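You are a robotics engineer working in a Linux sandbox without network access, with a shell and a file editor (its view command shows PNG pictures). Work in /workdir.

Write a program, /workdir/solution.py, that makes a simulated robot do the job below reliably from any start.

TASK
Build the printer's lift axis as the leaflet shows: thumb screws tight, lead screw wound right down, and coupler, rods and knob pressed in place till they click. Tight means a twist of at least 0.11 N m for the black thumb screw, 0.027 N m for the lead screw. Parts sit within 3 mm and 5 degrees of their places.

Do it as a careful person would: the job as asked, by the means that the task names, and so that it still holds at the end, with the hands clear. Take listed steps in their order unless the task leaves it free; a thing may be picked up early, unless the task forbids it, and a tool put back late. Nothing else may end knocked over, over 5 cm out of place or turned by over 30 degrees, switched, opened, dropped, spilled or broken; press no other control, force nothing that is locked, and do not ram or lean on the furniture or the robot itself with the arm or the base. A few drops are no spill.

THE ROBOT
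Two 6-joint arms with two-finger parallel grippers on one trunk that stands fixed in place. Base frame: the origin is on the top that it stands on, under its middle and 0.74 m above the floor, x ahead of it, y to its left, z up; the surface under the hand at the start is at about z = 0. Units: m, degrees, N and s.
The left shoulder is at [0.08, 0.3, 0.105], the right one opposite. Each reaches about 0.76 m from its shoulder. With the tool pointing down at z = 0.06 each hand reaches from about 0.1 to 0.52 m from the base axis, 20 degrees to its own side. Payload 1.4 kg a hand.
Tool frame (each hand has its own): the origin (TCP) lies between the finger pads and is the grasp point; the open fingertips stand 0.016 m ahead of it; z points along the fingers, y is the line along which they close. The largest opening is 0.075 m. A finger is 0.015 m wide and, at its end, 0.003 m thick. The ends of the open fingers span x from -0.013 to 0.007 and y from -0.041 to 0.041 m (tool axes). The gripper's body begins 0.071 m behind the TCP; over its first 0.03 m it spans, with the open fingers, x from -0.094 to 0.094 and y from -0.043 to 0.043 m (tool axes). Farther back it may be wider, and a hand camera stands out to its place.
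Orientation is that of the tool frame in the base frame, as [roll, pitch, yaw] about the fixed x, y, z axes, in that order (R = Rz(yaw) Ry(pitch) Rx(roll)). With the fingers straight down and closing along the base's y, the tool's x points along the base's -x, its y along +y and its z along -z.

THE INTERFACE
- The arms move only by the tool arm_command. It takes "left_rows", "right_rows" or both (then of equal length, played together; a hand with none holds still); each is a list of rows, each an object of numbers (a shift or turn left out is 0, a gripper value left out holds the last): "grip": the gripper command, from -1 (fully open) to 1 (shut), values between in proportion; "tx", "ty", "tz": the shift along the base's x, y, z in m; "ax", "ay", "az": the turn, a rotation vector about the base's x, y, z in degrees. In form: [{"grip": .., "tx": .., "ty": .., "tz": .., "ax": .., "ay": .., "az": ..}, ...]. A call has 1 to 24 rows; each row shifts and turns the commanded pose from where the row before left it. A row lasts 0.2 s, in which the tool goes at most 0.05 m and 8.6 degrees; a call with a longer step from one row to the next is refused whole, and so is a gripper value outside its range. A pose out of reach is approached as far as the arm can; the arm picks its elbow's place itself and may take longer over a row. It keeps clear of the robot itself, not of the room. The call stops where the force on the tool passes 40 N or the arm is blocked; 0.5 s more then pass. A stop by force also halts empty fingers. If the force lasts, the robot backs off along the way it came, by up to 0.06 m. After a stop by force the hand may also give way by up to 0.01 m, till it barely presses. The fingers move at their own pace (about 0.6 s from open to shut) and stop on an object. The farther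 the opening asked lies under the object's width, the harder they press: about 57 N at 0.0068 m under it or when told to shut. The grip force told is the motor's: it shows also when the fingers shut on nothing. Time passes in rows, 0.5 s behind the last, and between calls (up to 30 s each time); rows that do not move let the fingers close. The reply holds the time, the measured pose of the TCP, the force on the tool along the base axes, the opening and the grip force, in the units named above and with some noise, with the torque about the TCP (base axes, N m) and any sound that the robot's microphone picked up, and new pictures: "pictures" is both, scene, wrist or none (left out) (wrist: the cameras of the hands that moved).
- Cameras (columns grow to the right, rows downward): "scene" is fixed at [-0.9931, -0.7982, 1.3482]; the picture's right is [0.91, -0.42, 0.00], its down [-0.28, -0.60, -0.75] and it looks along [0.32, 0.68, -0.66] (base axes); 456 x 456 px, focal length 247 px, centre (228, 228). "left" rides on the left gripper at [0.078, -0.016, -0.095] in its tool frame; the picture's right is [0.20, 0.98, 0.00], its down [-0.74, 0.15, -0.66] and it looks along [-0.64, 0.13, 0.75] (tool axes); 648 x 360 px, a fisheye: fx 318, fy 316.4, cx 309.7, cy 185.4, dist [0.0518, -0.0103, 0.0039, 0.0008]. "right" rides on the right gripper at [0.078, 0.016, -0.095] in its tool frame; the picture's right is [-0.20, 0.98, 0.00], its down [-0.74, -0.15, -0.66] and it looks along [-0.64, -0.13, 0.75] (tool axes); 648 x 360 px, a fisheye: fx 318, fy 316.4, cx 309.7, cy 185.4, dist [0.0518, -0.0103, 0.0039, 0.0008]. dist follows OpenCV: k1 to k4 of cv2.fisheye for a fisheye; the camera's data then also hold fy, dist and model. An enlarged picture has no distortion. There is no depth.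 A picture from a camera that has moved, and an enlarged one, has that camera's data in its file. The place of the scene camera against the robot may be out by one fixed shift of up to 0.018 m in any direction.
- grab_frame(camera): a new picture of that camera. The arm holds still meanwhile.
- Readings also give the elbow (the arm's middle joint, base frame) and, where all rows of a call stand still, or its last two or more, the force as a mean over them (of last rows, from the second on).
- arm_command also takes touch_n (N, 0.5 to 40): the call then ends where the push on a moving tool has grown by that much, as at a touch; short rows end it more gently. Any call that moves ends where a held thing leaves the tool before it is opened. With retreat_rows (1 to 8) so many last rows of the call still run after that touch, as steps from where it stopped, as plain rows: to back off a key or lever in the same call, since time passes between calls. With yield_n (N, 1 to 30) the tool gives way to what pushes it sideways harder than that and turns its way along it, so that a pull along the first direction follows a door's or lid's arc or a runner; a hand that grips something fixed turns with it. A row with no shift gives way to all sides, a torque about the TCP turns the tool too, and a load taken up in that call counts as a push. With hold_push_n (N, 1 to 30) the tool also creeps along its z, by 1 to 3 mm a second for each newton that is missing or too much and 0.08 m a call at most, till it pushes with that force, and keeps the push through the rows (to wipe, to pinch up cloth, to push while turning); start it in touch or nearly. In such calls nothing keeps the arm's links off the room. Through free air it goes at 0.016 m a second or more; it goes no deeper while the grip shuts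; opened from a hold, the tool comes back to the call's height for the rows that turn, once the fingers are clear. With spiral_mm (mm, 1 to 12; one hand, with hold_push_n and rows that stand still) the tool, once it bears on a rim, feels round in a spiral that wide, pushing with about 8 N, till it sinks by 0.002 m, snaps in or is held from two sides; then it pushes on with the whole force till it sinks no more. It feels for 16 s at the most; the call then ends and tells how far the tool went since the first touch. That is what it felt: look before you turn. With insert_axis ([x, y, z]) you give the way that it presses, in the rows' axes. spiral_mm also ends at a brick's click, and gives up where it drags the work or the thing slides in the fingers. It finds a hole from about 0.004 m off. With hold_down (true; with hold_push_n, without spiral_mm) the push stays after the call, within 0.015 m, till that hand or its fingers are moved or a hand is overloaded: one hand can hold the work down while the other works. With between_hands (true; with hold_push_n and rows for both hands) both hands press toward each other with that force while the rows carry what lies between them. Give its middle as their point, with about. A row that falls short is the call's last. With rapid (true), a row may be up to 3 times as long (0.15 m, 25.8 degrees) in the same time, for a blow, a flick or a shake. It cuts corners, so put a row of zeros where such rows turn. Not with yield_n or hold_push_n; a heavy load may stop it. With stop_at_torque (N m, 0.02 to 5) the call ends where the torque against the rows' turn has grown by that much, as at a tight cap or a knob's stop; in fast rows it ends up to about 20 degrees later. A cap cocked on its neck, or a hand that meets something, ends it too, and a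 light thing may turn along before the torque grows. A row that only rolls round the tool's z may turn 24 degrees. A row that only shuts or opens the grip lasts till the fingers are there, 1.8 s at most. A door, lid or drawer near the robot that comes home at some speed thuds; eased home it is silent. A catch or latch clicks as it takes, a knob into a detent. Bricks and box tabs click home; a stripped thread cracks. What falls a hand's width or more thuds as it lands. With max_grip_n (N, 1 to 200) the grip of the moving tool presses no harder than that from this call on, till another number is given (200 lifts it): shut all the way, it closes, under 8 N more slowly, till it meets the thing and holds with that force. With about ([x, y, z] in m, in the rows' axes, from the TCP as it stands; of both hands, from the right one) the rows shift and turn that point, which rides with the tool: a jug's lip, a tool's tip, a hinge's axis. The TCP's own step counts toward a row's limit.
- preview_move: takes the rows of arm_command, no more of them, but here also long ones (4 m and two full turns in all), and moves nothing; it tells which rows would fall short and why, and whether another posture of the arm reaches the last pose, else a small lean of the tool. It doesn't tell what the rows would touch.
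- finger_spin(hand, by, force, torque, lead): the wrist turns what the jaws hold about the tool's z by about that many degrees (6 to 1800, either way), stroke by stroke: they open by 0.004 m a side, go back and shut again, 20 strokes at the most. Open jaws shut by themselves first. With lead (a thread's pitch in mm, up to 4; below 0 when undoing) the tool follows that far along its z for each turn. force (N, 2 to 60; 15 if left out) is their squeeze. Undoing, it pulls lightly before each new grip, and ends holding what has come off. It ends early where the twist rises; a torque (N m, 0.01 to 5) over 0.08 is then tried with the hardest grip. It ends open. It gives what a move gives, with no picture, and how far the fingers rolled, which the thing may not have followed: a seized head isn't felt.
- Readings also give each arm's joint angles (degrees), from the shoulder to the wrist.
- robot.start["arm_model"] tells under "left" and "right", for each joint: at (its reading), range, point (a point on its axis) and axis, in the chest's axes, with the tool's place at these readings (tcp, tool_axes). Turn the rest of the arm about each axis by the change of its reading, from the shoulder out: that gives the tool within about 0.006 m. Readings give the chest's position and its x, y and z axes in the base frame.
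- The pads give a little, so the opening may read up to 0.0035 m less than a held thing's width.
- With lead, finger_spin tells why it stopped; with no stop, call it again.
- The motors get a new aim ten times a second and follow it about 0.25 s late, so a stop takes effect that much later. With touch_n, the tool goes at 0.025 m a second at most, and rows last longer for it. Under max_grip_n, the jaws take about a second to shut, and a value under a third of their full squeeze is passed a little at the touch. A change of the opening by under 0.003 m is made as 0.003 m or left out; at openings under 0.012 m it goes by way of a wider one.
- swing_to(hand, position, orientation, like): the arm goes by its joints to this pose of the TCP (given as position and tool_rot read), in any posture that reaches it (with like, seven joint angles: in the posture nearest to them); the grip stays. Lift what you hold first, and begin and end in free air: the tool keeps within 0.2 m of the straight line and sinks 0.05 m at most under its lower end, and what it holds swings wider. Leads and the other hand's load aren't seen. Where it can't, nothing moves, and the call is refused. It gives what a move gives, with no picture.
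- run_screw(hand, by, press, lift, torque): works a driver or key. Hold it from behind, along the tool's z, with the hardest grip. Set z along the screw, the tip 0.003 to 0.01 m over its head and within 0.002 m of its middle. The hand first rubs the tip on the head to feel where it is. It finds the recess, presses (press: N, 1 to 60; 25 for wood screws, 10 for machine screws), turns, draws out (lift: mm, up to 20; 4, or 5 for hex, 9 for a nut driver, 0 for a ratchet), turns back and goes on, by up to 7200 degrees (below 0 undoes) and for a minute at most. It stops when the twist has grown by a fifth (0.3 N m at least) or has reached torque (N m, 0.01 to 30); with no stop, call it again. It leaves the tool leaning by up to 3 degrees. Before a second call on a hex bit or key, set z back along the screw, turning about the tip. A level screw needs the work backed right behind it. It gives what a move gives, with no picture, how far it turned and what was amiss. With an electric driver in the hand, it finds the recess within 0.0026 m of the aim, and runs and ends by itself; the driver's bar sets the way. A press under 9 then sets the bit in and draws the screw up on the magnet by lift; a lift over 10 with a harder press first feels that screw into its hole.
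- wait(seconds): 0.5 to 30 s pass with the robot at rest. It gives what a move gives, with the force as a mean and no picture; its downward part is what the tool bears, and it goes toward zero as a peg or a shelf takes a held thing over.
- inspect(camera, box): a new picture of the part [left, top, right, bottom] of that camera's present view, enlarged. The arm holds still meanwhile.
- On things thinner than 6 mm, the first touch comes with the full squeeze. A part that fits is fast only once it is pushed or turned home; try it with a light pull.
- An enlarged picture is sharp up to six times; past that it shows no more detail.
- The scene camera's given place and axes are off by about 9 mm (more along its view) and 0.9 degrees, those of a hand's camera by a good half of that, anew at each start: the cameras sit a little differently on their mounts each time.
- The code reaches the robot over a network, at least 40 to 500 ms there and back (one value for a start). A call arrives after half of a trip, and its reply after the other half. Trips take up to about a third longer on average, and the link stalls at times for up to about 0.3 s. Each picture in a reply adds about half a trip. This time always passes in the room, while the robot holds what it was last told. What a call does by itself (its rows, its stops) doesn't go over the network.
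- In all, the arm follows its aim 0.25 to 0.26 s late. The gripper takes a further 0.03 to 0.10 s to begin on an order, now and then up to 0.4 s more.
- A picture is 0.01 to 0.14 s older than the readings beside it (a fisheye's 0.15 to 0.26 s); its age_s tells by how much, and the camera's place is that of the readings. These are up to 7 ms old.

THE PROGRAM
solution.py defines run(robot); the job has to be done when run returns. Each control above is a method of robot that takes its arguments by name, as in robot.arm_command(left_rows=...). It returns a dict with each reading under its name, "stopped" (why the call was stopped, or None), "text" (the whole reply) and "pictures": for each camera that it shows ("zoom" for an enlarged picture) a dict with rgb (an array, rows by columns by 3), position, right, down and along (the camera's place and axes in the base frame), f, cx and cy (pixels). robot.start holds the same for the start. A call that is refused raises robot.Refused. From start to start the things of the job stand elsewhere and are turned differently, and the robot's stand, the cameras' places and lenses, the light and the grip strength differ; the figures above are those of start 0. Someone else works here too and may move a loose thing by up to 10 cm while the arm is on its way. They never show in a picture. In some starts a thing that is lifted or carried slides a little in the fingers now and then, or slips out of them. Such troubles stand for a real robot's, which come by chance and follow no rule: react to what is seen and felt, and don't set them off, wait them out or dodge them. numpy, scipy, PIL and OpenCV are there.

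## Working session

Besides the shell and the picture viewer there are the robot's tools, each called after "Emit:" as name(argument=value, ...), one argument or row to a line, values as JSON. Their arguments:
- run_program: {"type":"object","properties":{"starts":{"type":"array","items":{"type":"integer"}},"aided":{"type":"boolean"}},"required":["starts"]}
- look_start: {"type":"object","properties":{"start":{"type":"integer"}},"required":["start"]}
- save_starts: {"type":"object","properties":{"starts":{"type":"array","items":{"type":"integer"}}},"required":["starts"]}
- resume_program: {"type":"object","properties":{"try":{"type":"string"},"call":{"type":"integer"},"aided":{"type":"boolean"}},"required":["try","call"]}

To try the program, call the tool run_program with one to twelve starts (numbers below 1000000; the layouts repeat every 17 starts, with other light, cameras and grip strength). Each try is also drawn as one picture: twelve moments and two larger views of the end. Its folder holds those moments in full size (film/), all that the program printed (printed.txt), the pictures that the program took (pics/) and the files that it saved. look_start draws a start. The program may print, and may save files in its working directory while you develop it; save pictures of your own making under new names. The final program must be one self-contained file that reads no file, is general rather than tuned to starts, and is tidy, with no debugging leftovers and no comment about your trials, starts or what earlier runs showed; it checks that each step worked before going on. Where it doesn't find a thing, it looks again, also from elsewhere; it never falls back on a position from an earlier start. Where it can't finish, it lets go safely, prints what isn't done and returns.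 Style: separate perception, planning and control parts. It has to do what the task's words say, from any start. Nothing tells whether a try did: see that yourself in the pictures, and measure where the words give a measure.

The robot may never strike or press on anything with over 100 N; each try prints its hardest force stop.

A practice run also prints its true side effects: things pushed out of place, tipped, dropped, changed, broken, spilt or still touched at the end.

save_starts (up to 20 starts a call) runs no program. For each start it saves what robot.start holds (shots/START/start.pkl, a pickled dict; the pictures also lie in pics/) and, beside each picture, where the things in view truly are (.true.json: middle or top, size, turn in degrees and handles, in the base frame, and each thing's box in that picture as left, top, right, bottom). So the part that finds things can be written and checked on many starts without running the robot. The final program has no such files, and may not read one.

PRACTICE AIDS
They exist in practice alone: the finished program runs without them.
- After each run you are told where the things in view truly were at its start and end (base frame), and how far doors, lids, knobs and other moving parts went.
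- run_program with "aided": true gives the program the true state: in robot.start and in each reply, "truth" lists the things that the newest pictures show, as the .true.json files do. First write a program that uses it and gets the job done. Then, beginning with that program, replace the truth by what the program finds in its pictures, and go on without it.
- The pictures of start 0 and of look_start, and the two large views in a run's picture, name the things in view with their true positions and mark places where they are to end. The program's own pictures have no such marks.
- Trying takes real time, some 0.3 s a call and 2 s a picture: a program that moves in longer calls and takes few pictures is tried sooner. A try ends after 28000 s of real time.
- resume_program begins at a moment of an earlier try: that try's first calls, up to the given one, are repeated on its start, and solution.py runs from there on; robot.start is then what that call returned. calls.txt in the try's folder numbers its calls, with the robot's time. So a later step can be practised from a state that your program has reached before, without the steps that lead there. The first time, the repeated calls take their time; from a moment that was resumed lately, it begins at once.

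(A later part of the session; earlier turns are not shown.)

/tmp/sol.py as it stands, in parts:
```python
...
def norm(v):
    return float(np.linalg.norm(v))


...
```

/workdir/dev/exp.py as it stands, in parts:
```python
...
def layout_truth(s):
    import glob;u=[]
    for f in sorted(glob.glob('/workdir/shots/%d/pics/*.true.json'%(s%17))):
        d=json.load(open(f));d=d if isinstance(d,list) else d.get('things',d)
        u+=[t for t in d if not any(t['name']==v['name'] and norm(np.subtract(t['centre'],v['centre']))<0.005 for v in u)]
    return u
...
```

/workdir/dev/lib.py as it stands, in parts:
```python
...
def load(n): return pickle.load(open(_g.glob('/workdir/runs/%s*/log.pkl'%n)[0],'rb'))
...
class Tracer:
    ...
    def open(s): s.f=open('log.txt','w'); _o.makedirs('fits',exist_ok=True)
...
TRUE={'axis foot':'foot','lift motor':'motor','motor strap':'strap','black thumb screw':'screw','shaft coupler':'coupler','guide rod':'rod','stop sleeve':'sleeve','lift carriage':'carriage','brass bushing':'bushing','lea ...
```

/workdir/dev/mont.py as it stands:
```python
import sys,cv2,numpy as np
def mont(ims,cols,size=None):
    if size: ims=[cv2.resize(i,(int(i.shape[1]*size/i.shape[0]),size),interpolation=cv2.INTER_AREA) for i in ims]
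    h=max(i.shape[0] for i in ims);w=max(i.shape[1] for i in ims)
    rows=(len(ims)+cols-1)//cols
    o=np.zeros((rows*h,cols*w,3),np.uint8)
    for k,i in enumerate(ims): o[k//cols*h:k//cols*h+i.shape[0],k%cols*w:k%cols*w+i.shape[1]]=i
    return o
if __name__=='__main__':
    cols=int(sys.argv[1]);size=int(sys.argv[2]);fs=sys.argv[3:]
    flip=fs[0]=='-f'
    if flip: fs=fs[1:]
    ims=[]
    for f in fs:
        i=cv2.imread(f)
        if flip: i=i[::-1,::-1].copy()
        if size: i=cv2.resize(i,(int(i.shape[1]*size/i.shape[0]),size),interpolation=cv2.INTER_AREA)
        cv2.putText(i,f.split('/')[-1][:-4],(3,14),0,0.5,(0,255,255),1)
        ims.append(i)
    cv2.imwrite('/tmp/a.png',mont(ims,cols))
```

```bash
cd /workdir/dev; sed -n 1,250p src/i_skills.py
```

```text
# Joint angles of the left arm, high above everything, from which its camera sees its side of the table.
SURVEY_POSTURES = np.array([[-24, -14, 93, 79, 15, -52], [-52, -26, 101, 77, 27, -58], [-28, 4, 68, 67, 28, -107],
                            [10, -30, 96, 77, 11, -71], [45, -35, 113, 75, 43, -101], [65, -5, 99, 71, 37, -105],
                            [52, -1, 77, 83, -11, 103], [10, -36, 96, 82, -32, 105]], float)
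UNSEEN = [Block(shift(0.3, 0, 0.09), (1, 1, 0.09)), Block(shift(0.68, 0, 0.14), (0.3, 1, 0.135))]


def pecks_for(name):
    """Small changes of a part's pose by which it is tried at a narrow place, in their order."""
    near, far = ([shift(radius * np.cos(a), radius * np.sin(a)) for a in np.radians([0, 180, 90, 270]) + radius / MM]
                 for radius in (1.3 * MM, 2.4 * MM))
    turns = [turn(Z, angle) for angle in (1.6, -1.6, 3, -3) if symmetry_of(name)]
    return [np.eye(4)] * 2 + turns[:2] + near + turns[2:] + far


class Hands:
    """What the two arms can do with the parts."""

    def __init__(self, link, belief, eyes, planner):
        self.link, self.belief, self.eyes, self.planner = link, belief, eyes, planner
        self.arms, self.hold = {hand: Arm(link, belief, hand) for hand in HANDS}, {}

    # ---- Getting about

    def travel(self, hand, q, berth=0.018):
        arm = self.arms[hand]
        space = self.planner.space(hand)
        for share in (1.0, 0.55, 0.25) if space.clearance(q)[0] > -0.005 else ():
            route = space.route(arm.joints(), q, share * berth)
            if route is not None:
                self.belief.trodden[hand] = [*self.belief.trodden[hand][-20:], arm.joints(), *route]
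                for posture in route:
                    arm.follow([posture], min(0.6 if self.belief.held_by(hand) else 1.0, 2 * share), rest=int(np.array_equal(posture, q)))
                return
        self.belief.unlucky[hand].append(q)
        raise NoWay(f'the {hand} arm finds no free way')

    def rise(self, hand):
        """Lifts a hand from where it stands at the start, clear of what may be between its fingers."""
        arm = self.arms[hand]
        start = arm.pose()
        outward = start[:2, 3] - shoulder(hand)[:2]
        plane, far = on_table(*shoulder(hand)[:2], heading(outward)), norm(outward)
        facing = turn(Z, yaw_of(start @ DOWN) - heading(outward)) @ DOWN
        for reach, height, tilt, pace in ((far, 0.14, 3, 0.5), (far - 0.01, 0.23, 23, 1), (min(far, 0.2), 0.23, 23, 1)):
            if start[2, 3] < 0.2:
                arm.glide(plane @ shift(reach, 0, height) @ turn(Y, -tilt) @ facing, pace=pace, rest=0)

    def assume(self, hand, posture):
        """Goes high above the table to a posture that is given for the left arm."""
        offsets = self.belief.errors[hand][0]
        q = np.clip(mirrored(hand, posture), LOWEST + offsets + 3, HIGHEST + offsets - 3)
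        if np.abs(q - self.arms[hand].joints()).max() > 6:
            self.travel(hand, q, 0.025)

    def park(self, hand):
        self.assume(hand, PARKED)

    def approach(self, hand, poses, opening=None):
        """Goes to the first of these tool poses, with the other arm out of the way of them all and empty fingers at some opening."""
        q = self.belief.solve(hand, np.array(poses))
        if np.isnan(q).any():
            raise Setback('a pose is out of reach')
        if opening:
            self.open_if_free(hand, opening)
        mine, other = self.planner.body(hand, q), self.planner.body(OTHER[hand])
        if (cdist(mine[0], other[0]) - mine[1][:, None] - other[1]).min() < 0.04:
            self.park(OTHER[hand])
        try:
            self.travel(hand, q[0])
        except NoWay:
            self.park(OTHER[hand])
            self.travel(hand, q[0])
        if opening:
            self.open_to(hand, opening)

    def take_post(self, hand, postures, costs):
        """Goes to the best of some postures that can be reached; tells whether there was one."""
        for best in np.argsort(costs)[:4]:
            if self.planner.space(hand).route(self.arms[hand].joints(), postures[best]) is not None:
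                self.travel(hand, postures[best])
                return True
        return False

    def watch(self, hand, target, others_postures, along=None):
        """Points a hand's camera at a spot, clear of where the other arm will work; tells whether it could."""
        self.open_if_free(hand)
        for way in (along, None) if along is not None else (None,):
            if self.take_post(hand, *self.planner.lookouts(hand, target, (0.22, 0.28, 0.35, 0.43), (20, 32, 45, 58), others_postures, along=way)):
                self.open_if_free(hand)
                return True
        return False

    # ---- Taking and leaving

    def open_to(self, hand, opening):
        if abs(self.arms[hand].opening() - opening) > 0.0025:
            self.arms[hand].grip(opening, 200)

    def open_if_free(self, hand, opening=FULL_OPENING):
        """Sets empty fingers to an opening if there is room; wide open they are out of their camera's view."""
        if self.planner.space(hand, opening=opening).clearance(self.arms[hand].joints())[0] > 0.008:
            self.open_to(hand, opening)

    def take(self, name, move):
        arm, lift = self.arms[move.hand], self.planner.lift_for(name)
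        self.grasp(name, move)
        arm.carry(WEIGHTS.get(kind_of(name), 0.2))
        arm.glide(moved(arm.pose(), lift * Z), pace=0.4)

    def grasp(self, name, move):
        hand, arm, hold, spin = move.hand, self.arms[move.hand], move.hold, move.spin
        for _ in range(4):
            self.belief.reframe(name, spin)
            planned, doubts = self.belief.pose(name) @ move.grasp, resting_doubts(name, self.belief.pose(name))
            self.approach(hand, [hold.backed(planned), planned], hold.width + hold.spare)
            seen = self.eyes.track([hand], name, doubts)
            if seen is False:
                raise Missing(name)
            goal = self.belief.pose(name) @ move.grasp
            if norm(goal[:3, 3] - planned[:3, 3]) < 0.008 and angle_between(goal[:3, 1], planned[:3, 1]) < 10:
                break
            spin = self.planner.boldly(self.planner.respin, name, move)
            if spin is None:
                raise Setback(f'the {name} has moved')
        else:
            raise Setback(f'the {name} does not lie still')
        arm.glide(hold.backed(goal, 0.35), PINCH)
        if self.eyes.track([hand], name, doubts[:2] if is_lying(self.belief.pose(name)) or not seen else doubts[:1]) is False:
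            arm.glide(hold.backed(goal), PINCH)
            raise Missing(name)
        self.close_on(hand, name, hold, move.grasp)

    def close_on(self, hand, name, hold, grasp):
        arm, goal = self.arms[hand], self.belief.pose(name) @ grasp
        arm.glide(goal, PINCH, pace=0.15)
        arm.settle(goal, PINCH, 0.0007)
        arm.grip(0.0, 200)
        TRACE('gripped', name=name, w=arm.opening(), miss=(arm.miss(goal, PINCH) * 1e3).round(1))
        self.hold[hand] = hold
        if not self.holds(hand):
            self.open_to(hand, hold.width + hold.spare)
            arm.glide(hold.backed(goal), PINCH)
            raise Missing(name)
        self.belief.hang(name, hand)
        self.belief.reframe(name, grasp @ inverse(squared(grasp)))
        grasp = squared(grasp)
        self.belief.loosen(name, carried(grasp, spread([0.5, 2, 0.3], [2, 1, 2], PINCH)))
        self.belief.constrain(hand, name, inverse(grasp), np.linalg.inv(carried(grasp, spread([99, 0.25, 99], [0.3, 99, 0.3], PINCH))))

    def holds(self, hand):
        width = self.hold[hand].width
        return -min(0.0045, 0.6 * width) < self.arms[hand].opening() - width < 0.0012

    def let_go(self, hand, name, parent):
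        arm = self.arms[hand]
        arm.grip(self.hold[hand].width + SPARE_TO_LEAVE, 200)
        self.belief.hang(name, parent)
        arm.carry(0.0)
        arm.glide(self.hold[hand].backed(arm.pose()))

    def review(self, hand, name):
        """Measures how a held part hangs in the fingers, with the other hand's camera too if that can be done."""
        pose, tool = self.belief.pose(name), self.arms[hand].pose()
        cameras = [OTHER[hand]] * self.watch(OTHER[hand], apply(pose, 0.02 * Z), (), tool[:3, 1]) + [hand]
        self.eyes.track_held(cameras, name, sliding_doubts(inverse(self.belief.local[name])), True)

    def dropped(self, hand):
        """The part that has slipped out of a hand, if any."""
        name = self.belief.held_by(hand)
        if name:
            self.link.call('wait', seconds=1.0)
            if self.arms[hand].opening() < 0.5 * self.hold[hand].width:
                self.belief.hang(name, 'base')
                self.arms[hand].carry(0.0)
                return name
        return None


class NoWay(Setback):
    """An arm is hemmed in."""


class BadGrasp(Setback):
    """A part has to be set down and taken anew."""


class Missing(Setback):
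    """A part is not where it was thought to be."""

    def __init__(self, name):
        super().__init__(f'the {name} is not where it was')
        self.name = name


def resting_doubts(name, pose):
    """By how much a part at rest may have shifted and turned about the vertical: a little, more, and more yet if it can roll."""
    if symmetry_of(name) or is_lying(pose):
        turns = np.array([0.02, 0.02, 1.0])
    else:
        turns = np.array([0.5, 0.5, 0.02]) if kind_of(name) in ('rod', 'lead screw', 'screw') else np.full(3, 0.02)
    level = inverse(pose) @ frame(origin=apply(pose, heart_of(name)))
    doubts = [carried(level, spread([size, size, 0.05], turns * size)) for size in (1.0, 6.0)]
    if is_lying(pose) and not symmetry_of(name):
        doubts.append(carried(level @ turn(Z, heading(pose[:3, 2])), spread([6, 18, 0.05], turns * 14)))
    return doubts


def sliding_doubts(grasp):
    """By how much a part in this grasp may have slid and swung between the pads: a little, and much."""
    return [carried(grasp, spread([size, 0.15 * size, size], [0.2 * size, turned, 0.2 * size], PINCH)) + spread([0.01, 0.01, down], 0.01)
            for size, turned, down in ((0.7, 1.4, 0.01), (3, 6, 5))]


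class Fitting:
    """Brings one held part onto its seat, watched by both cameras."""

    def __init__(self, hands, hand, name, seat, in_place=False):
        self.hands, self.belief, self.eyes, self.link = hands, hands.belief, hands.eyes, hands.link
        self.hand, self.arm, self.name, self.seat = hand, hands.arms[hand], name, seat
        self.grasp, self.offset, self.cameras = inverse(self.belief.local[name]), np.eye(4), [hand]
        self.clicks = self.link.clicks
        if in_place:
            yaw = yaw_of(inverse(seat.pose) @ self.belief.relative(seat.parent, name)[0])
            self.goal, self.lowest = seat.pose @ turn(Z, yaw - (wrap(yaw, 360 / symmetry_of(name)) if symmetry_of(name) else 0)), 0.0
            return
        way = hands.planner.boldly(hands.planner.delivery, hand, name, seat, hands.hold[hand])
        if way is None:
            raise BadGrasp(f'the {name} cannot reach its place in this grasp')
        self.goal, self.lowest = seat.pose @ way[1], way[2]

    def place(self, height=0.0):
        """The pose that the part is to have at some height over its seat, shifted as its guides are there."""
        pose, strays = moved(self.belief.pose(self.seat.parent) @ self.goal, height * Z), []
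        for guide in self.seat.guides:
            level = np.clip(self.goal[2, 3] + height - SEATS[guide].pose[2, 3], 0, top_of(guide)[2])
            strays.append(apply(self.belief.pose(guide) - self.belief.pose('foot') @ SEATS[guide].pose, level * Z))
        return moved(pose, np.mean(strays, 0) * [1, 1, 0]) if strays else pose

    def tool(self, height):
        return self.place(height) @ self.offset @ inverse(self.belief.local[self.name])

    def tip(self):
        return self.belief.local[self.name][:3, 3]

    def height(self):
        return self.belief.pose(self.name)[2, 3] - self.place()[2, 3]
```

```bash
cd /workdir/dev; grep -n "screw 2\|STEP\|MISHAP\|roll" ../runs/056_start59/log.txt | grep -v "lead screw\|hunt\|BAD" | cut -c1-170 | sed -n 14,45p;  grep -n "screw 2\|STEP\|MISHAP\|roll" ../runs/055_start8/log.txt | grep -v "lead screw\|hunt\|BAD" | cut -c1-170 | sed -n 10,32p
```

```text
74:[129 228] STEP turn the foot into reach cpu 43 rss 511 foot [0.288, -0.011] -166 | 
77:[131 233] STEP fit the motor cpu 43 rss 511 foot [0.288, -0.011] -166 | 
92:[164 278] STEP fit the strap cpu 45 rss 511 foot [0.288, -0.011] -166 | motor [0, 0, 0]/0
109:[203 325] STEP fit the screw 1 cpu 46 rss 511 foot [0.288, -0.011] -166 | motor [0, 0, 0]/0 | strap [0, 1, 0]/0
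131:[262 423] STEP fit the screw 2 cpu 55 rss 511 foot [0.288, -0.011] -166 | strap [0, 0, 0]/0 | screw 1 [-1, 0, 5]/0
132:[262 423] move name=screw 2 hand=right cost=11.5891 tilt=135.0 pinch=[-0.0055  0.      0.0015] relay=[0.145, -0.056, 0.008]
146:[268 434] MISHAP Missing the screw 2 is not where it was ['fit', 'fetch', 'take', 'grasp']
173:[288 472] identify name=screw 2 merits=[(0.88, 90, -93), (0.71, 75, -91), (0.59, 75, -73), (0.58, 90, -67)]
174:[288 472] fit#95 right screw 2 sup 0.98 n 135 surprise 1.7  [-0.2 -2.4  8.3  0.2  0.6 -0. ]
175:[290 476] fit#96 right screw 2 sup 0.95 n 134 surprise 1.0  [ 0.1 -0.6  5.6 -2.  -0.2 -0. ]
176:[290 476] roll name=screw 2 way=-0.279 took=4.0
177:[290 476] move name=screw 2 hand=right cost=8.947 tilt=70.0 pinch=[0.0047 0.     0.0287] relay=False
178:[293 480] fit#97 right screw 2 sup 0.94 n 120 surprise 2.7  [-1.  -0.9  2.6 -1.8  0.4 -0.1]
179:[295 481] fit#98 right screw 2 sup 0.95 n 110 surprise 2.4  [-0.3 -0.1  2.6 -0.2  0.1 -0. ]
181:[302 489] gripped name=screw 2 w=0.0156 miss=[ 0.2 -0.2  1.5]
186:[314 511] fit#103 right screw 2 sup 1.00 n 63 surprise 1.8  [-0.8 -0.3  1.3  0.1  0.8  0. ]
187:[315 511] fit#104 left screw 2 sup 0.67 n 106 surprise 3.0  [ 1.5  0.8  1.   0.2 -1.4  0. ]
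188:[317 511] fit#105 right screw 2 sup 0.98 n 62 surprise 0.6  [-0.5 -0.1 -0.4  0.1  0.4  0. ]
189:[317 511] fit#106 left screw 2 sup 0.68 n 106 surprise 3.1  [ 1.5  0.9  0.6  0.3 -1.8  0. ]
190:[317 511] fit#107 right screw 2 sup 0.96 n 63 surprise 0.2  [ 0.  -0.   0.2  0.1  0.1  0. ]
191:[317 511] fit#108 left screw 2 sup 0.67 n 105 surprise 4.1  [ 3.   1.3  2.6  0.4 -2.4 -0. ]
192:[317 511] fit#109 right screw 2 sup 0.94 n 61 surprise 0.2  [-0.2 -0.  -0.3  0.   0.   0. ]
193:[317 511] fit#110 left screw 2 sup 0.67 n 105 surprise 3.8  [ 2.5  1.1  1.8  0.4 -2.3  0. ]
194:[317 511] fit#111 left screw 2 sup 0.79 n 108 surprise 0.9  [ 0.3  0.1 -0.1  0.3  0.9  0. ]
195:[317 511] fit#112 right screw 2 sup 0.86 n 60 surprise 5.2  [-3.1 -0.1  0.7  0.  -2.4 -0. ]
196:[317 511] fit#113 left screw 2 sup 0.80 n 106 surprise 0.7  [ 0.3  0.  -0.   0.3  0.2  0. ]
198:[317 511] fit#115 left screw 2 sup 0.80 n 109 surprise 0.9  [ 0.4  0.  -0.   0.3  0.6  0. ]
199:[317 511] fit#116 right screw 2 sup 0.89 n 60 surprise 5.0  [-2.7 -0.1  0.7 -0.  -2.5 -0. ]
200:[317 511] held name=screw 2 merits=[0.71 0.66 0.67 0.67 0.69 0.5  0.7 ] changes=[[1, 0, 2, 0, -1, 0], [1, 0, 2, 0, -1, 0], [1, 0, 2, 1, -1, 0], [1, 0, 2, 1, -1, 0], [
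201:[321 520] enter name=screw 2 attempt=0 push=0.0 past=3.1951 F=[-0.2  0.   1. ]
202:[323 523] lowered name=screw 2 height=6.1212 floor=5.3 F=[-0.7  1.1  1.8] lat=[-1.4  0.4]
203:[326 526] fit#117 right screw 2 sup 0.99 n 101 surprise 1.0  [-0.3 -0.6  1.  -0.1  0.3  0. ]
117:[233 349] move name=screw 2 hand=right cost=11.7173 tilt=135.0 pinch=[-0.0055  0.      0.0015] relay=[0.145, -0.056, 0.008]
131:[240 362] MISHAP Missing the screw 2 is not where it was ['fit', 'fetch', 'take', 'grasp']
158:[260 393] identify name=screw 2 merits=[(0.48, 75, 130), (0.48, 75, 129), (0.48, 75, 129), (0.48, 75, 129)]
159:[262 393] identify name=screw 2 merits=[(0.81, 90, 40), (0.74, 90, 41), (0.68, 75, -146), (0.66, 75, 46)]
160:[262 393] fit#91 right screw 2 sup 0.89 n 169 surprise 0.4  [-0.3 -0.3  0.9 -0.1  0.4 -0. ]
161:[277 428] MISHAP Missing the screw 2 is not where it was ['fit', 'fetch']
162:[282 434] fit#92 right screw 2 sup 0.94 n 163 surprise 2.1  [-1.2  0.   2.5  0.2 -0.5 -0.1]
163:[298 470] MISHAP Missing the screw 2 is not where it was ['fit', 'fetch']
164:[304 480] fit#93 right screw 2 sup 0.97 n 163 surprise 1.8  [ 1.1 -0.4 -1.7 -0.   0.   0. ]
165:[321 516] MISHAP Missing the screw 2 is not where it was ['fit', 'fetch']
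166:[327 525] fit#94 right screw 2 sup 0.96 n 164 surprise 1.1  [ 0.6 -0.  -0.9  0.2  0.1  0. ]
167:[343 561] MISHAP Missing the screw 2 is not where it was ['fit', 'fetch']
168:[349 570] fit#95 right screw 2 sup 0.95 n 164 surprise 0.5  [ 0.3  0.  -0.2  0.  -0.   0. ]
169:[365 606] MISHAP Missing the screw 2 is not where it was ['fit', 'fetch']
170:[371 614] fit#96 right screw 2 sup 0.95 n 163 surprise 0.4  [ 0.2 -0.1 -0.2 -0.1 -0.   0. ]
171:[388 650] MISHAP Missing the screw 2 is not where it was ['fit', 'fetch']
172:[394 658] fit#97 right screw 2 sup 0.96 n 163 surprise 0.4  [ 0.2  0.2 -0.2  0.   0.   0. ]
173:[411 694] MISHAP Missing the screw 2 is not where it was ['fit', 'fetch']
174:[417 704] fit#98 right screw 2 sup 0.95 n 163 surprise 0.2  [ 0.1 -0.2  0.1  0.  -0.   0. ]
175:[433 740] MISHAP Missing the screw 2 is not where it was ['fit', 'fetch']
176:[439 749] fit#99 right screw 2 sup 0.96 n 163 surprise 1.9  [ 1.   0.4 -1.8  0.1  0.1  0.1]
177:[456 784] MISHAP Missing the screw 2 is not where it was ['fit', 'fetch']
178:[462 793] fit#100 right screw 2 sup 0.95 n 165 surprise 0.7  [-0.2 -0.4  0.9 -0.1 -0.  -0. ]
```

```bash
cd /workdir/dev; python3 - <<'E'
from exp import *
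for s in range(17):
    u=layout_truth(s)
    print(s,[(t['name'].split()[-1] if t['name']!='lead screw' else 'lead',[round(c,2) for c in t['centre'][:2]],round(t['tilt'])) for t in u if t['name'] in TRUE and t['tilt']>10])
E
```

```text
0 [('screw', [0.38, -0.19], 90), ('screw', [0.36, -0.27], 90), ('coupler', [0.28, 0.06], 90)]
1 [('screw', [0.41, -0.22], 74), ('coupler', [0.26, 0.2], 90)]
2 [('screw', [0.42, -0.41], 90), ('coupler', [0.35, 0.23], 90)]
3 [('screw', [0.41, -0.35], 90), ('coupler', [0.27, 0.07], 90)]
4 [('screw', [0.33, -0.25], 74), ('screw', [0.44, -0.27], 90)]
5 [('screw', [0.46, -0.39], 90), ('screw', [0.41, -0.49], 90), ('coupler', [0.45, -0.06], 90)]
6 [('screw', [0.52, -0.3], 90), ('screw', [0.42, -0.34], 90), ('coupler', [0.3, 0.08], 90)]
7 [('screw', [0.38, -0.29], 90), ('screw', [0.49, -0.37], 90)]
8 [('screw', [0.49, -0.25], 90), ('screw', [0.49, -0.28], 90), ('coupler', [0.46, 0.28], 90)]
9 [('screw', [0.36, -0.44], 90), ('coupler', [0.36, -0.04], 90)]
10 [('screw', [0.42, -0.24], 90), ('screw', [0.38, -0.38], 90), ('coupler', [0.33, 0.06], 90)]
11 [('coupler', [0.23, 0.32], 90)]
12 [('screw', [0.45, -0.26], 90), ('screw', [0.45, -0.31], 90), ('coupler', [0.31, 0.07], 90)]
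13 [('screw', [0.29, -0.21], 90), ('screw', [0.48, -0.37], 90), ('coupler', [0.44, -0.01], 90)]
14 [('screw', [0.37, -0.16], 90), ('screw', [0.46, -0.19], 90)]
15 [('screw', [0.33, -0.24], 90), ('screw', [0.38, -0.34], 90), ('coupler', [0.24, 0.21], 90)]
16 [('screw', [0.46, -0.17], 90), ('screw', [0.45, -0.26], 90), ('coupler', [0.28, 0.23], 90)]
```

```bash
cd /workdir/dev; python3 - <<'E'
import glob,pickle,os
from lib import *
done={}
for f in sorted(glob.glob('/workdir/runs/0[345]*/log.pkl'))[::-1]:
    s=int(f.split('start')[1].split('/')[0].split('_')[0])
    if s%17 in done: continue
    try: seen=pickle.load(open(f,'rb'))['truth']
    except Exception as e: continue
    if len(seen)<30: continue
    done[s%17]=1;out=[]
    for nm in ('black thumb screw','shaft coupler'):
        for t0 in [t for t in seen[0] if t['name']==nm and t['tilt']>10]:
            p=np.array(t0['centre'][:2]);path=0;q=p.copy();jump=0
            for tr in seen:
                c=[np.array(t['centre'][:2]) for t in tr if t['name']==nm]
                if c:
                    n=min(c,key=lambda c:norm(c-q))
                    if norm(n-q)<0.015: q=n
            out.append('%s yaw %d tilt %d moved %.0f'%(nm.split()[-1],t0['yaw'],t0['tilt'],norm(q-p)*1e3))
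    print(s,out)
E
```

```text
59 ['screw yaw -49 tilt 90 moved 116', 'screw yaw -42 tilt 90 moved 115', 'coupler yaw -139 tilt 90 moved 0']
47 ['screw yaw -23 tilt 90 moved 94', 'screw yaw -179 tilt 90 moved 0', 'coupler yaw -72 tilt 90 moved 0']
40 ['screw yaw 153 tilt 90 moved 98', 'screw yaw 10 tilt 90 moved 0', 'coupler yaw -147 tilt 90 moved 0']
17 ['screw yaw -34 tilt 90 moved 0', 'screw yaw -49 tilt 90 moved 0', 'coupler yaw 1 tilt 90 moved 0']
9 ['screw yaw -110 tilt 90 moved 0', 'coupler yaw -164 tilt 90 moved 0']
5 ['screw yaw -100 tilt 90 moved 0', 'screw yaw 122 tilt 90 moved 0', 'coupler yaw -113 tilt 90 moved 0']
3 ['screw yaw -76 tilt 90 moved 0', 'coupler yaw 39 tilt 90 moved 0']
2 ['screw yaw -134 tilt 90 moved 0', 'coupler yaw 21 tilt 90 moved 0']
12 ['screw yaw 38 tilt 90 moved 0', 'screw yaw 90 tilt 90 moved 0', 'coupler yaw 65 tilt 90 moved 0']
16 ['screw yaw -60 tilt 90 moved 0', 'screw yaw -146 tilt 90 moved 0', 'coupler yaw 37 tilt 90 moved 0']
15 ['screw yaw 134 tilt 90 moved 0', 'screw yaw 155 tilt 90 moved 0', 'coupler yaw -128 tilt 90 moved 0']
14 ['screw yaw 63 tilt 90 moved 0', 'screw yaw -91 tilt 90 moved 20']
11 ['coupler yaw 137 tilt 90 moved 0']
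1 ['screw yaw -22 tilt 74 moved 0', 'coupler yaw 31 tilt 90 moved 0']
4 ['screw yaw 180 tilt 74 moved 0', 'screw yaw -124 tilt 90 moved 0']
10 ['screw yaw -160 tilt 90 moved 63', 'screw yaw -90 tilt 90 moved 0', 'coupler yaw -90 tilt 90 moved 0']
7 ['screw yaw -85 tilt 90 moved 0', 'screw yaw 136 tilt 90 moved 0']
```

```bash
cd /workdir/dev; cat ed.py; grep -n "def is_lying\|def is_upside_down\|def is_long\|def upright\|def symmetry_of" -A4 src/*.py | head -50; grep -n "places" src/d_edges.py | head
```

```text
def path(f): return '/workdir/dev/'+(f if '/' in f or not f[1]=='_' else 'src/'+f)+('' if f.endswith('.py') else '.py')
def sub(f,*pairs):
    p=path(f);s=open(p).read()
    for a,b in zip(pairs[::2],pairs[1::2]):
        assert s.count(a)==1,(s.count(a),a)
        s=s.replace(a,b)
    open(p,'w').write(s)
def cut(f,a,b,new):
    p=path(f);s=open(p).read()
    assert s.count(a)==1,(s.count(a),a)
    i=s.index(a);j=s.index(b,i+1) if b else len(s);open(p,'w').write(s[:i]+new+s[j:])
src/a_geometry.py:134:def upright(T):
src/a_geometry.py-135-    """The frame T swung about its origin till its z points straight up."""
src/a_geometry.py-136-    axis = np.cross(T[:3, 2], Z)
src/a_geometry.py-137-    swing = turn(axis, lean_of(T)) if norm(axis) > 1e-9 else np.eye(4)
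src/a_geometry.py-138-    return frame(swing[:3, :3] @ T[:3, :3], T[:3, 3])
--
src/b_tparts.py:98:def symmetry_of(name):
src/b_tparts.py-99-    """How many turns about its upright axis leave a part the same; 0 for a round one."""
src/b_tparts.py-100-    return SYMMETRY.get(kind_of(name), 0)
src/b_tparts.py-101-
src/b_tparts.py-102-
--
src/b_tparts.py:112:def is_long(name):
src/b_tparts.py-113-    return top_of(name)[2] > 0.1
src/b_tparts.py-114-
src/b_tparts.py-115-
src/b_tparts.py-116-def end_for_end(name):
--
src/b_tparts.py:132:def is_lying(pose):
src/b_tparts.py-133-    return 30 < lean_of(pose) < 150
src/b_tparts.py-134-
src/b_tparts.py-135-
src/b_tparts.py:136:def is_upside_down(name, pose):
src/b_tparts.py-137-    """Whether a round part stands on its head."""
src/b_tparts.py-138-    return not symmetry_of(name) and lean_of(pose) > 150
src/b_tparts.py-139-
src/b_tparts.py-140-
174:    places = np.tile(offsets[3:-3], (len(slope), 1))
175:    places[:, 1:-1] += pitch * np.clip((slope[:, 2:] - slope[:, :-2]) / (2 * bend[:, 1:-1]), -0.5, 0.5)
177:    return places, score * view.holds(lines[:, 3:-3], 1), pitch
223:        places, score, pitch = edge_scores(view, outline, pixels, normals, reach)
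228:            starts += best_twists(places, score, pitch, outline.weight, J, covariance, blur, rng)
229:        results = [settle(places, score, outline.weight, J, prior, offset, d,
240:def best_twists(places, score, pitch, weight, J, covariance, blur, rng):
253:def settle(places, score, weight, J, prior, offset, d, widths, fine):
258:        pull = score * np.exp(-0.5 * ((places - (J @ d)[:, None]) / width) ** 2)
263:        d = np.linalg.solve(information + prior, J.T @ (w * places[rows, best]) - prior @ offset)
```

```bash
cd /workdir/dev; sed -n 250,470p src/i_skills.py
```

```text
    def go(self, height, pace=0.4, **options):
        reply = self.arm.glide(self.tool(height), self.tip(), pace, **options)
        if not self.hands.holds(self.hand):
            raise Setback(f'the {self.name} is not in the fingers as it was')
        return reply

    def arrive(self):
        stations = [self.tool(height) for height in (self.seat.top + HOVER, self.lowest)]
        stations.append(self.hands.hold[self.hand].backed(stations[-1]))
        target = self.place()[:3, 3] + (self.seat.top + 0.006) * Z
        along = stations[0][:3, 1] if is_long(self.name) else None
        postures = self.belief.solve(self.hand, np.array(stations))
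        if (self.seat.parent != 'base' or is_long(self.name)) and self.hands.watch(OTHER[self.hand], target, postures, along):
            self.cameras.append(OTHER[self.hand])
        if len(self.belief.unlucky[self.hand]) < 5 and self.eyes.slippage(self.name) > 0.008:
            raise Setback(f'the {self.name} has slid down in the fingers')
        self.hands.approach(self.hand, stations)

    def look(self, wary=False):
        """Measures the seat and the part; one that has slid far in the fingers is planned for anew."""
        parent, setbacks = self.seat.parent, len(self.belief.unlucky[self.hand])
        if parent != 'base' and self.eyes.track(self.cameras[::-1], parent, resting_doubts(parent, np.eye(4))) is False:
            raise Missing(parent)
        for guide in self.seat.guides:
            self.eyes.track(self.cameras, guide, [spread([0.2, 0.2, 0.05], [0.1, 0.1, 0.3 * bool(symmetry_of(guide))])])
        cameras = self.cameras[::-1] if is_long(self.name) else self.cameras
        sure = self.eyes.track_held(cameras, self.name, sliding_doubts(self.grasp), wary or setbacks > 0)
        slide = self.grasp @ self.belief.local[self.name]
        if parent != 'base' and setbacks < 5 and not (sure and norm(slide[:3, 3]) < 0.006 and lean_of(slide) < 4):
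            raise Setback(f'the {self.name} has slid in the fingers')

    def enter(self, entry):
        """Feels the part past a narrow place; a round one, which can't jam, is also given a light push."""
        depth = min(0.006, entry - self.lowest + 0.003)
        for attempt, offset in enumerate(pecks_for(self.name)):
            if attempt:
                self.go(entry + 0.005)
            if attempt < 2 and entry == self.seat.top or attempt == 1:
                self.look(attempt > 0)
            self.offset = offset
            self.go(entry + 0.004, 0.25)
            if self.arm.settle(self.tool(entry + 0.002), self.tip()) > 0.005:
                break
            for push in (0.0, 4.0) if attempt and not symmetry_of(self.name) else (0.0,):
                self.go(entry - depth, 0.12, push=push)
                TRACE('enter', name=self.name, attempt=attempt, push=push, past=(entry - self.height()) * 1e3, F=self.link.force(self.hand))
                if self.height() < entry - min(0.003, entry - self.lowest - 0.001):
                    return
        raise Setback(f'the {self.name} does not go in')

    def lower(self):
        """Brings the part down to where it is let go; where that fails, it is drawn out again."""
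        try:
            if not len(self.seat.entries):
                self.look()
                self.go(self.lowest + 0.006)
                self.arm.settle(self.tool(self.lowest + 0.004), self.tip())
            for entry in self.seat.entries[self.seat.entries > self.lowest]:
                self.enter(entry)
            floor = max(self.lowest, self.seat.rest)
            self.go(floor + 0.002, 0.3, push=0.0)
            self.go(floor - 0.002 * (self.lowest <= self.seat.rest), 0.15, push=0.0)
            TRACE('lowered', name=self.name, height=self.height() * 1e3, floor=floor * 1e3, F=self.link.force(self.hand), lat=(self.arm.miss(self.tool(floor), self.tip())[:2] * 1e3).round(1))
            aside = norm(self.arm.miss(self.tool(floor), self.tip())[:2]) * (self.seat.parent != 'base')
            if self.height() > max(floor, self.seat.rest + self.seat.fall) + 0.006 or aside > 0.005:
                raise Setback(f'the {self.name} sticks above its place')
        except Setback:
            if self.hands.holds(self.hand):
                self.arm.glide(moved(self.arm.pose(), max(0.001, self.seat.top + HOVER - self.height()) * Z), pace=0.3)
            raise

    def stir(self):
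        """Moves the part about on its seat by a little, and leaves it in the middle."""
        self.look()
        height = self.height()
        for self.offset in pecks_for(self.name)[1:8] + [np.eye(4)]:
            self.go(height, 0.2, push=0.0, rest=2)

    def clicked(self):
        return self.link.clicks > self.clicks

    def press(self):
        """Pushes harder step by step till the part clicks."""
        for push in np.arange(4, min(34, strongest_push(self.hand, self.arm.joints())), 3):
            if self.clicked() or self.go(self.height(), 0.25, push=push, rest=2)['stopped']:
                break
            TRACE('press', push=push, height=self.height() * 1e3, F=self.link.force(self.hand), lat=(self.arm.miss(self.tool(0), self.tip())[:2] * 1e3).round(1))
        self.go(self.height(), 0.4, push=0.0)

    def release(self):
        """Lets the part go, and notes where it should now lie."""
        try:
            self.hands.let_go(self.hand, self.name, self.seat.parent)
        finally:
            pose = moved(self.goal, self.seat.rest * (not self.clicked()) * Z)
            doubt = spread([0.7, 0.7, 2], [1, 1, 0.01 + bool(symmetry_of(self.name))])
            self.belief.put(self.name, self.seat.parent, pose, doubt if self.seat.parent != 'base' else 4 * resting_doubts(self.name, pose)[0])


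class Winding:
    """Turns a screw home stroke by stroke."""

    def __init__(self, hands, name):
        self.hands, self.belief, self.eyes, self.link = hands, hands.belief, hands.eyes, hands.link
        self.name, self.thread = name, SEATS[name].thread
        plan = hands.planner.strokes(name, SEATS[name])
        if plan is None:
            raise Setback(f'no hand can turn the {name}')
        self.hand, self.grasp, self.angles, self.door = plan
        self.arm, self.cameras, self.strokes = hands.arms[self.hand], [self.hand], 0
        self.opening = self.thread.hold.width + self.thread.hold.spare
        hands.hold[self.hand] = self.thread.hold

    def __enter__(self):
        stations = [self.thread.hold.backed(self.tool(self.door))] + [self.tool(angle) for angle in self.angles[::3]]
        target = apply(self.tool(self.door), PINCH)
        if self.hands.watch(OTHER[self.hand], target, self.belief.solve(self.hand, np.array(stations))):
            self.cameras.append(OTHER[self.hand])
        self.hands.approach(self.hand, stations, self.opening)
        self.look()
        self.arm.glide(self.tool(self.door), PINCH)
        return self

    def __exit__(self, *_):
        self.hands.open_to(self.hand, self.opening)
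        self.swing(self.door)
        self.arm.glide(self.thread.hold.backed(self.arm.pose()))

    def height(self):
        return self.hands.planner.misfit(self.name)[0][2]

    def tool(self, angle, sunk=0.0):
        above = max(0.0, self.height() - self.thread.follow) + sunk
        pinch = apply(self.grasp, PINCH)[2] * Z
        return frame(origin=apply(self.belief.pose(self.name), pinch - above * Z) - pinch) @ turn(Z, angle) @ self.grasp

    def angle(self):
        middle = self.angles.mean()
        return middle + wrap(yaw_of(self.arm.pose() @ inverse(self.grasp)) - middle)

    def look(self):
        if self.eyes.track(self.cameras, 'foot', resting_doubts('foot', np.eye(4))) is False:
            raise Missing('foot')
        doubts = [spread([0.05, 0.05, size], 0.01) for size in ((0.01,) if is_long(self.name) else (0.6, 4.0))]
        if self.eyes.track(self.cameras, self.name, doubts) is False:
            raise Missing(self.name)

    def arc(self, end):
        start = self.angle()
        return np.linspace(start, end, 2 + int(abs(end - start) / 10))[1:]

    def swing(self, end):
        self.arm.follow(self.arm.postures([self.tool(angle) for angle in self.arc(end)]))

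    def stroke(self, **options):
        """Takes a new grip and turns; gives the angle, and whether something stopped it."""
        self.swing(self.angles[0])
        self.strokes += 1
        if self.strokes % 3 == 0:
            self.look()
        self.arm.settle(self.tool(self.angles[0]), PINCH, 0.0008, 3)
        self.arm.grip(0.0, self.thread.squeeze)
        if not self.hands.holds(self.hand):
            raise Missing(self.name)
        start, angles = self.angle(), self.arc(self.angles[-1])
        sinks = np.minimum(self.thread.pitch * (start - angles) / 360, max(0.0, self.height() + 0.001))
        reply = self.arm.follow(self.arm.postures([self.tool(*aim) for aim in zip(angles, sinks)]), 0.9, push=0.5, **options)
        turned = start - self.angle()
        self.belief.reframe(self.name, shift(z=-min(sinks[-1], self.thread.pitch * turned / 360)))
        TRACE('stroke', name=self.name, height=self.height() * 1e3, turned=turned, twist=self.link.readings[self.hand + '_moment'][2], F=self.link.force(self.hand), miss=(self.arm.miss(self.tool(self.angle()), PINCH) * 1e3).round(1))
        self.arm.glide(self.tool(self.angle() + 2), PINCH, push=0.0, rest=0)
        self.arm.grip(self.opening, 200)
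        return turned, reply['stopped']

    def degrees_left(self):
        return 360 * max(0.0, self.height()) / self.thread.pitch

    def till_stopped(self, times):
        """Winds till the twist has ended so many strokes in a row early, the last one at once if it is to be tight."""
        allowance, stops, arc = 1.5 * self.degrees_left() + 2000, 0, np.ptp(self.angles)
        while allowance > 0:
            turned, stopped = self.stroke(stop_at_torque=self.thread.twist)
            stops, allowance = stops + 1 if stopped and turned < 0.85 * arc else 0, allowance - max(turned, 60)
            if stops >= times + 3 or stops >= times and self.height() < 0.002 and (times == 1 or turned < 15):
                return
        raise Setback(f'the {self.name} does not come tight')

    def till_slipping(self):
        """Winds all the way down and on, with the fingers slipping on the screw, which they do at more than its twist."""
        left = self.degrees_left() + 420
        while left > 0:
            left -= max(self.stroke()[0], 20)


def seat_at(x, y, z, yaw=0.0):
    return shift(x * MM, y * MM, z * MM) @ turn(Z, yaw)


THUMB_THREAD = Thread(0.8, Hold(17, (28, 29.5), spare=9), squeeze=45, twist=0.15, follow=6)
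LEAD_THREAD = Thread(8, Hold(8, (128, 120, 112, 104), spare=14, way_out=SIDEWAYS), squeeze=30)
SEATS = {
    'motor': Seat(seat_at(0, 0, 8), [20]),
    'strap': Seat(seat_at(0, 0, 46, 90), [22, 2], ['motor']),
    'screw 1': Seat(seat_at(0, POST_Y, 36.7), [17.5], ['strap'], rest=5.3, fall=5, thread=THUMB_THREAD),
    'screw 2': Seat(seat_at(0, -POST_Y, 36.7), [17.5], ['strap'], rest=5.3, fall=5, thread=THUMB_THREAD),
    'coupler': Seat(seat_at(0, 0, 57.5), [10.5], ['motor'], rest=2, push=16),
    'rod 1': Seat(seat_at(ROD_X, 0, 8), [20], rest=2, push=20),
    'rod 2': Seat(seat_at(-ROD_X, 0, 8), [20], rest=2, push=20),
    'sleeve 1': Seat(seat_at(ROD_X, 0, 28), [150], ['rod 1'], fall=46),
    'sleeve 2': Seat(seat_at(-ROD_X, 0, 28), [150], ['rod 2'], fall=46),
    'carriage': Seat(seat_at(0, 0, 88), [90], ['rod 1', 'rod 2'], fall=46),
    'bushing 1': Seat(seat_at(ROD_X, 0, 89), [89], ['rod 1'], rest=15, fall=10),
    'bushing 2': Seat(seat_at(-ROD_X, 0, 89), [89], ['rod 2'], rest=15, fall=10),
    'lead screw': Seat(seat_at(0, 0, 70.5), [37.5], ['carriage'], rest=32, thread=LEAD_THREAD),
    'top block': Seat(seat_at(0, 0, 166), [39.5, 12], ['rod 1', 'rod 2', 'lead screw'], fall=5),
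    'knob': Seat(seat_at(0, 0, 193.5), [12], ['lead screw'], rest=2, push=16),
}
```

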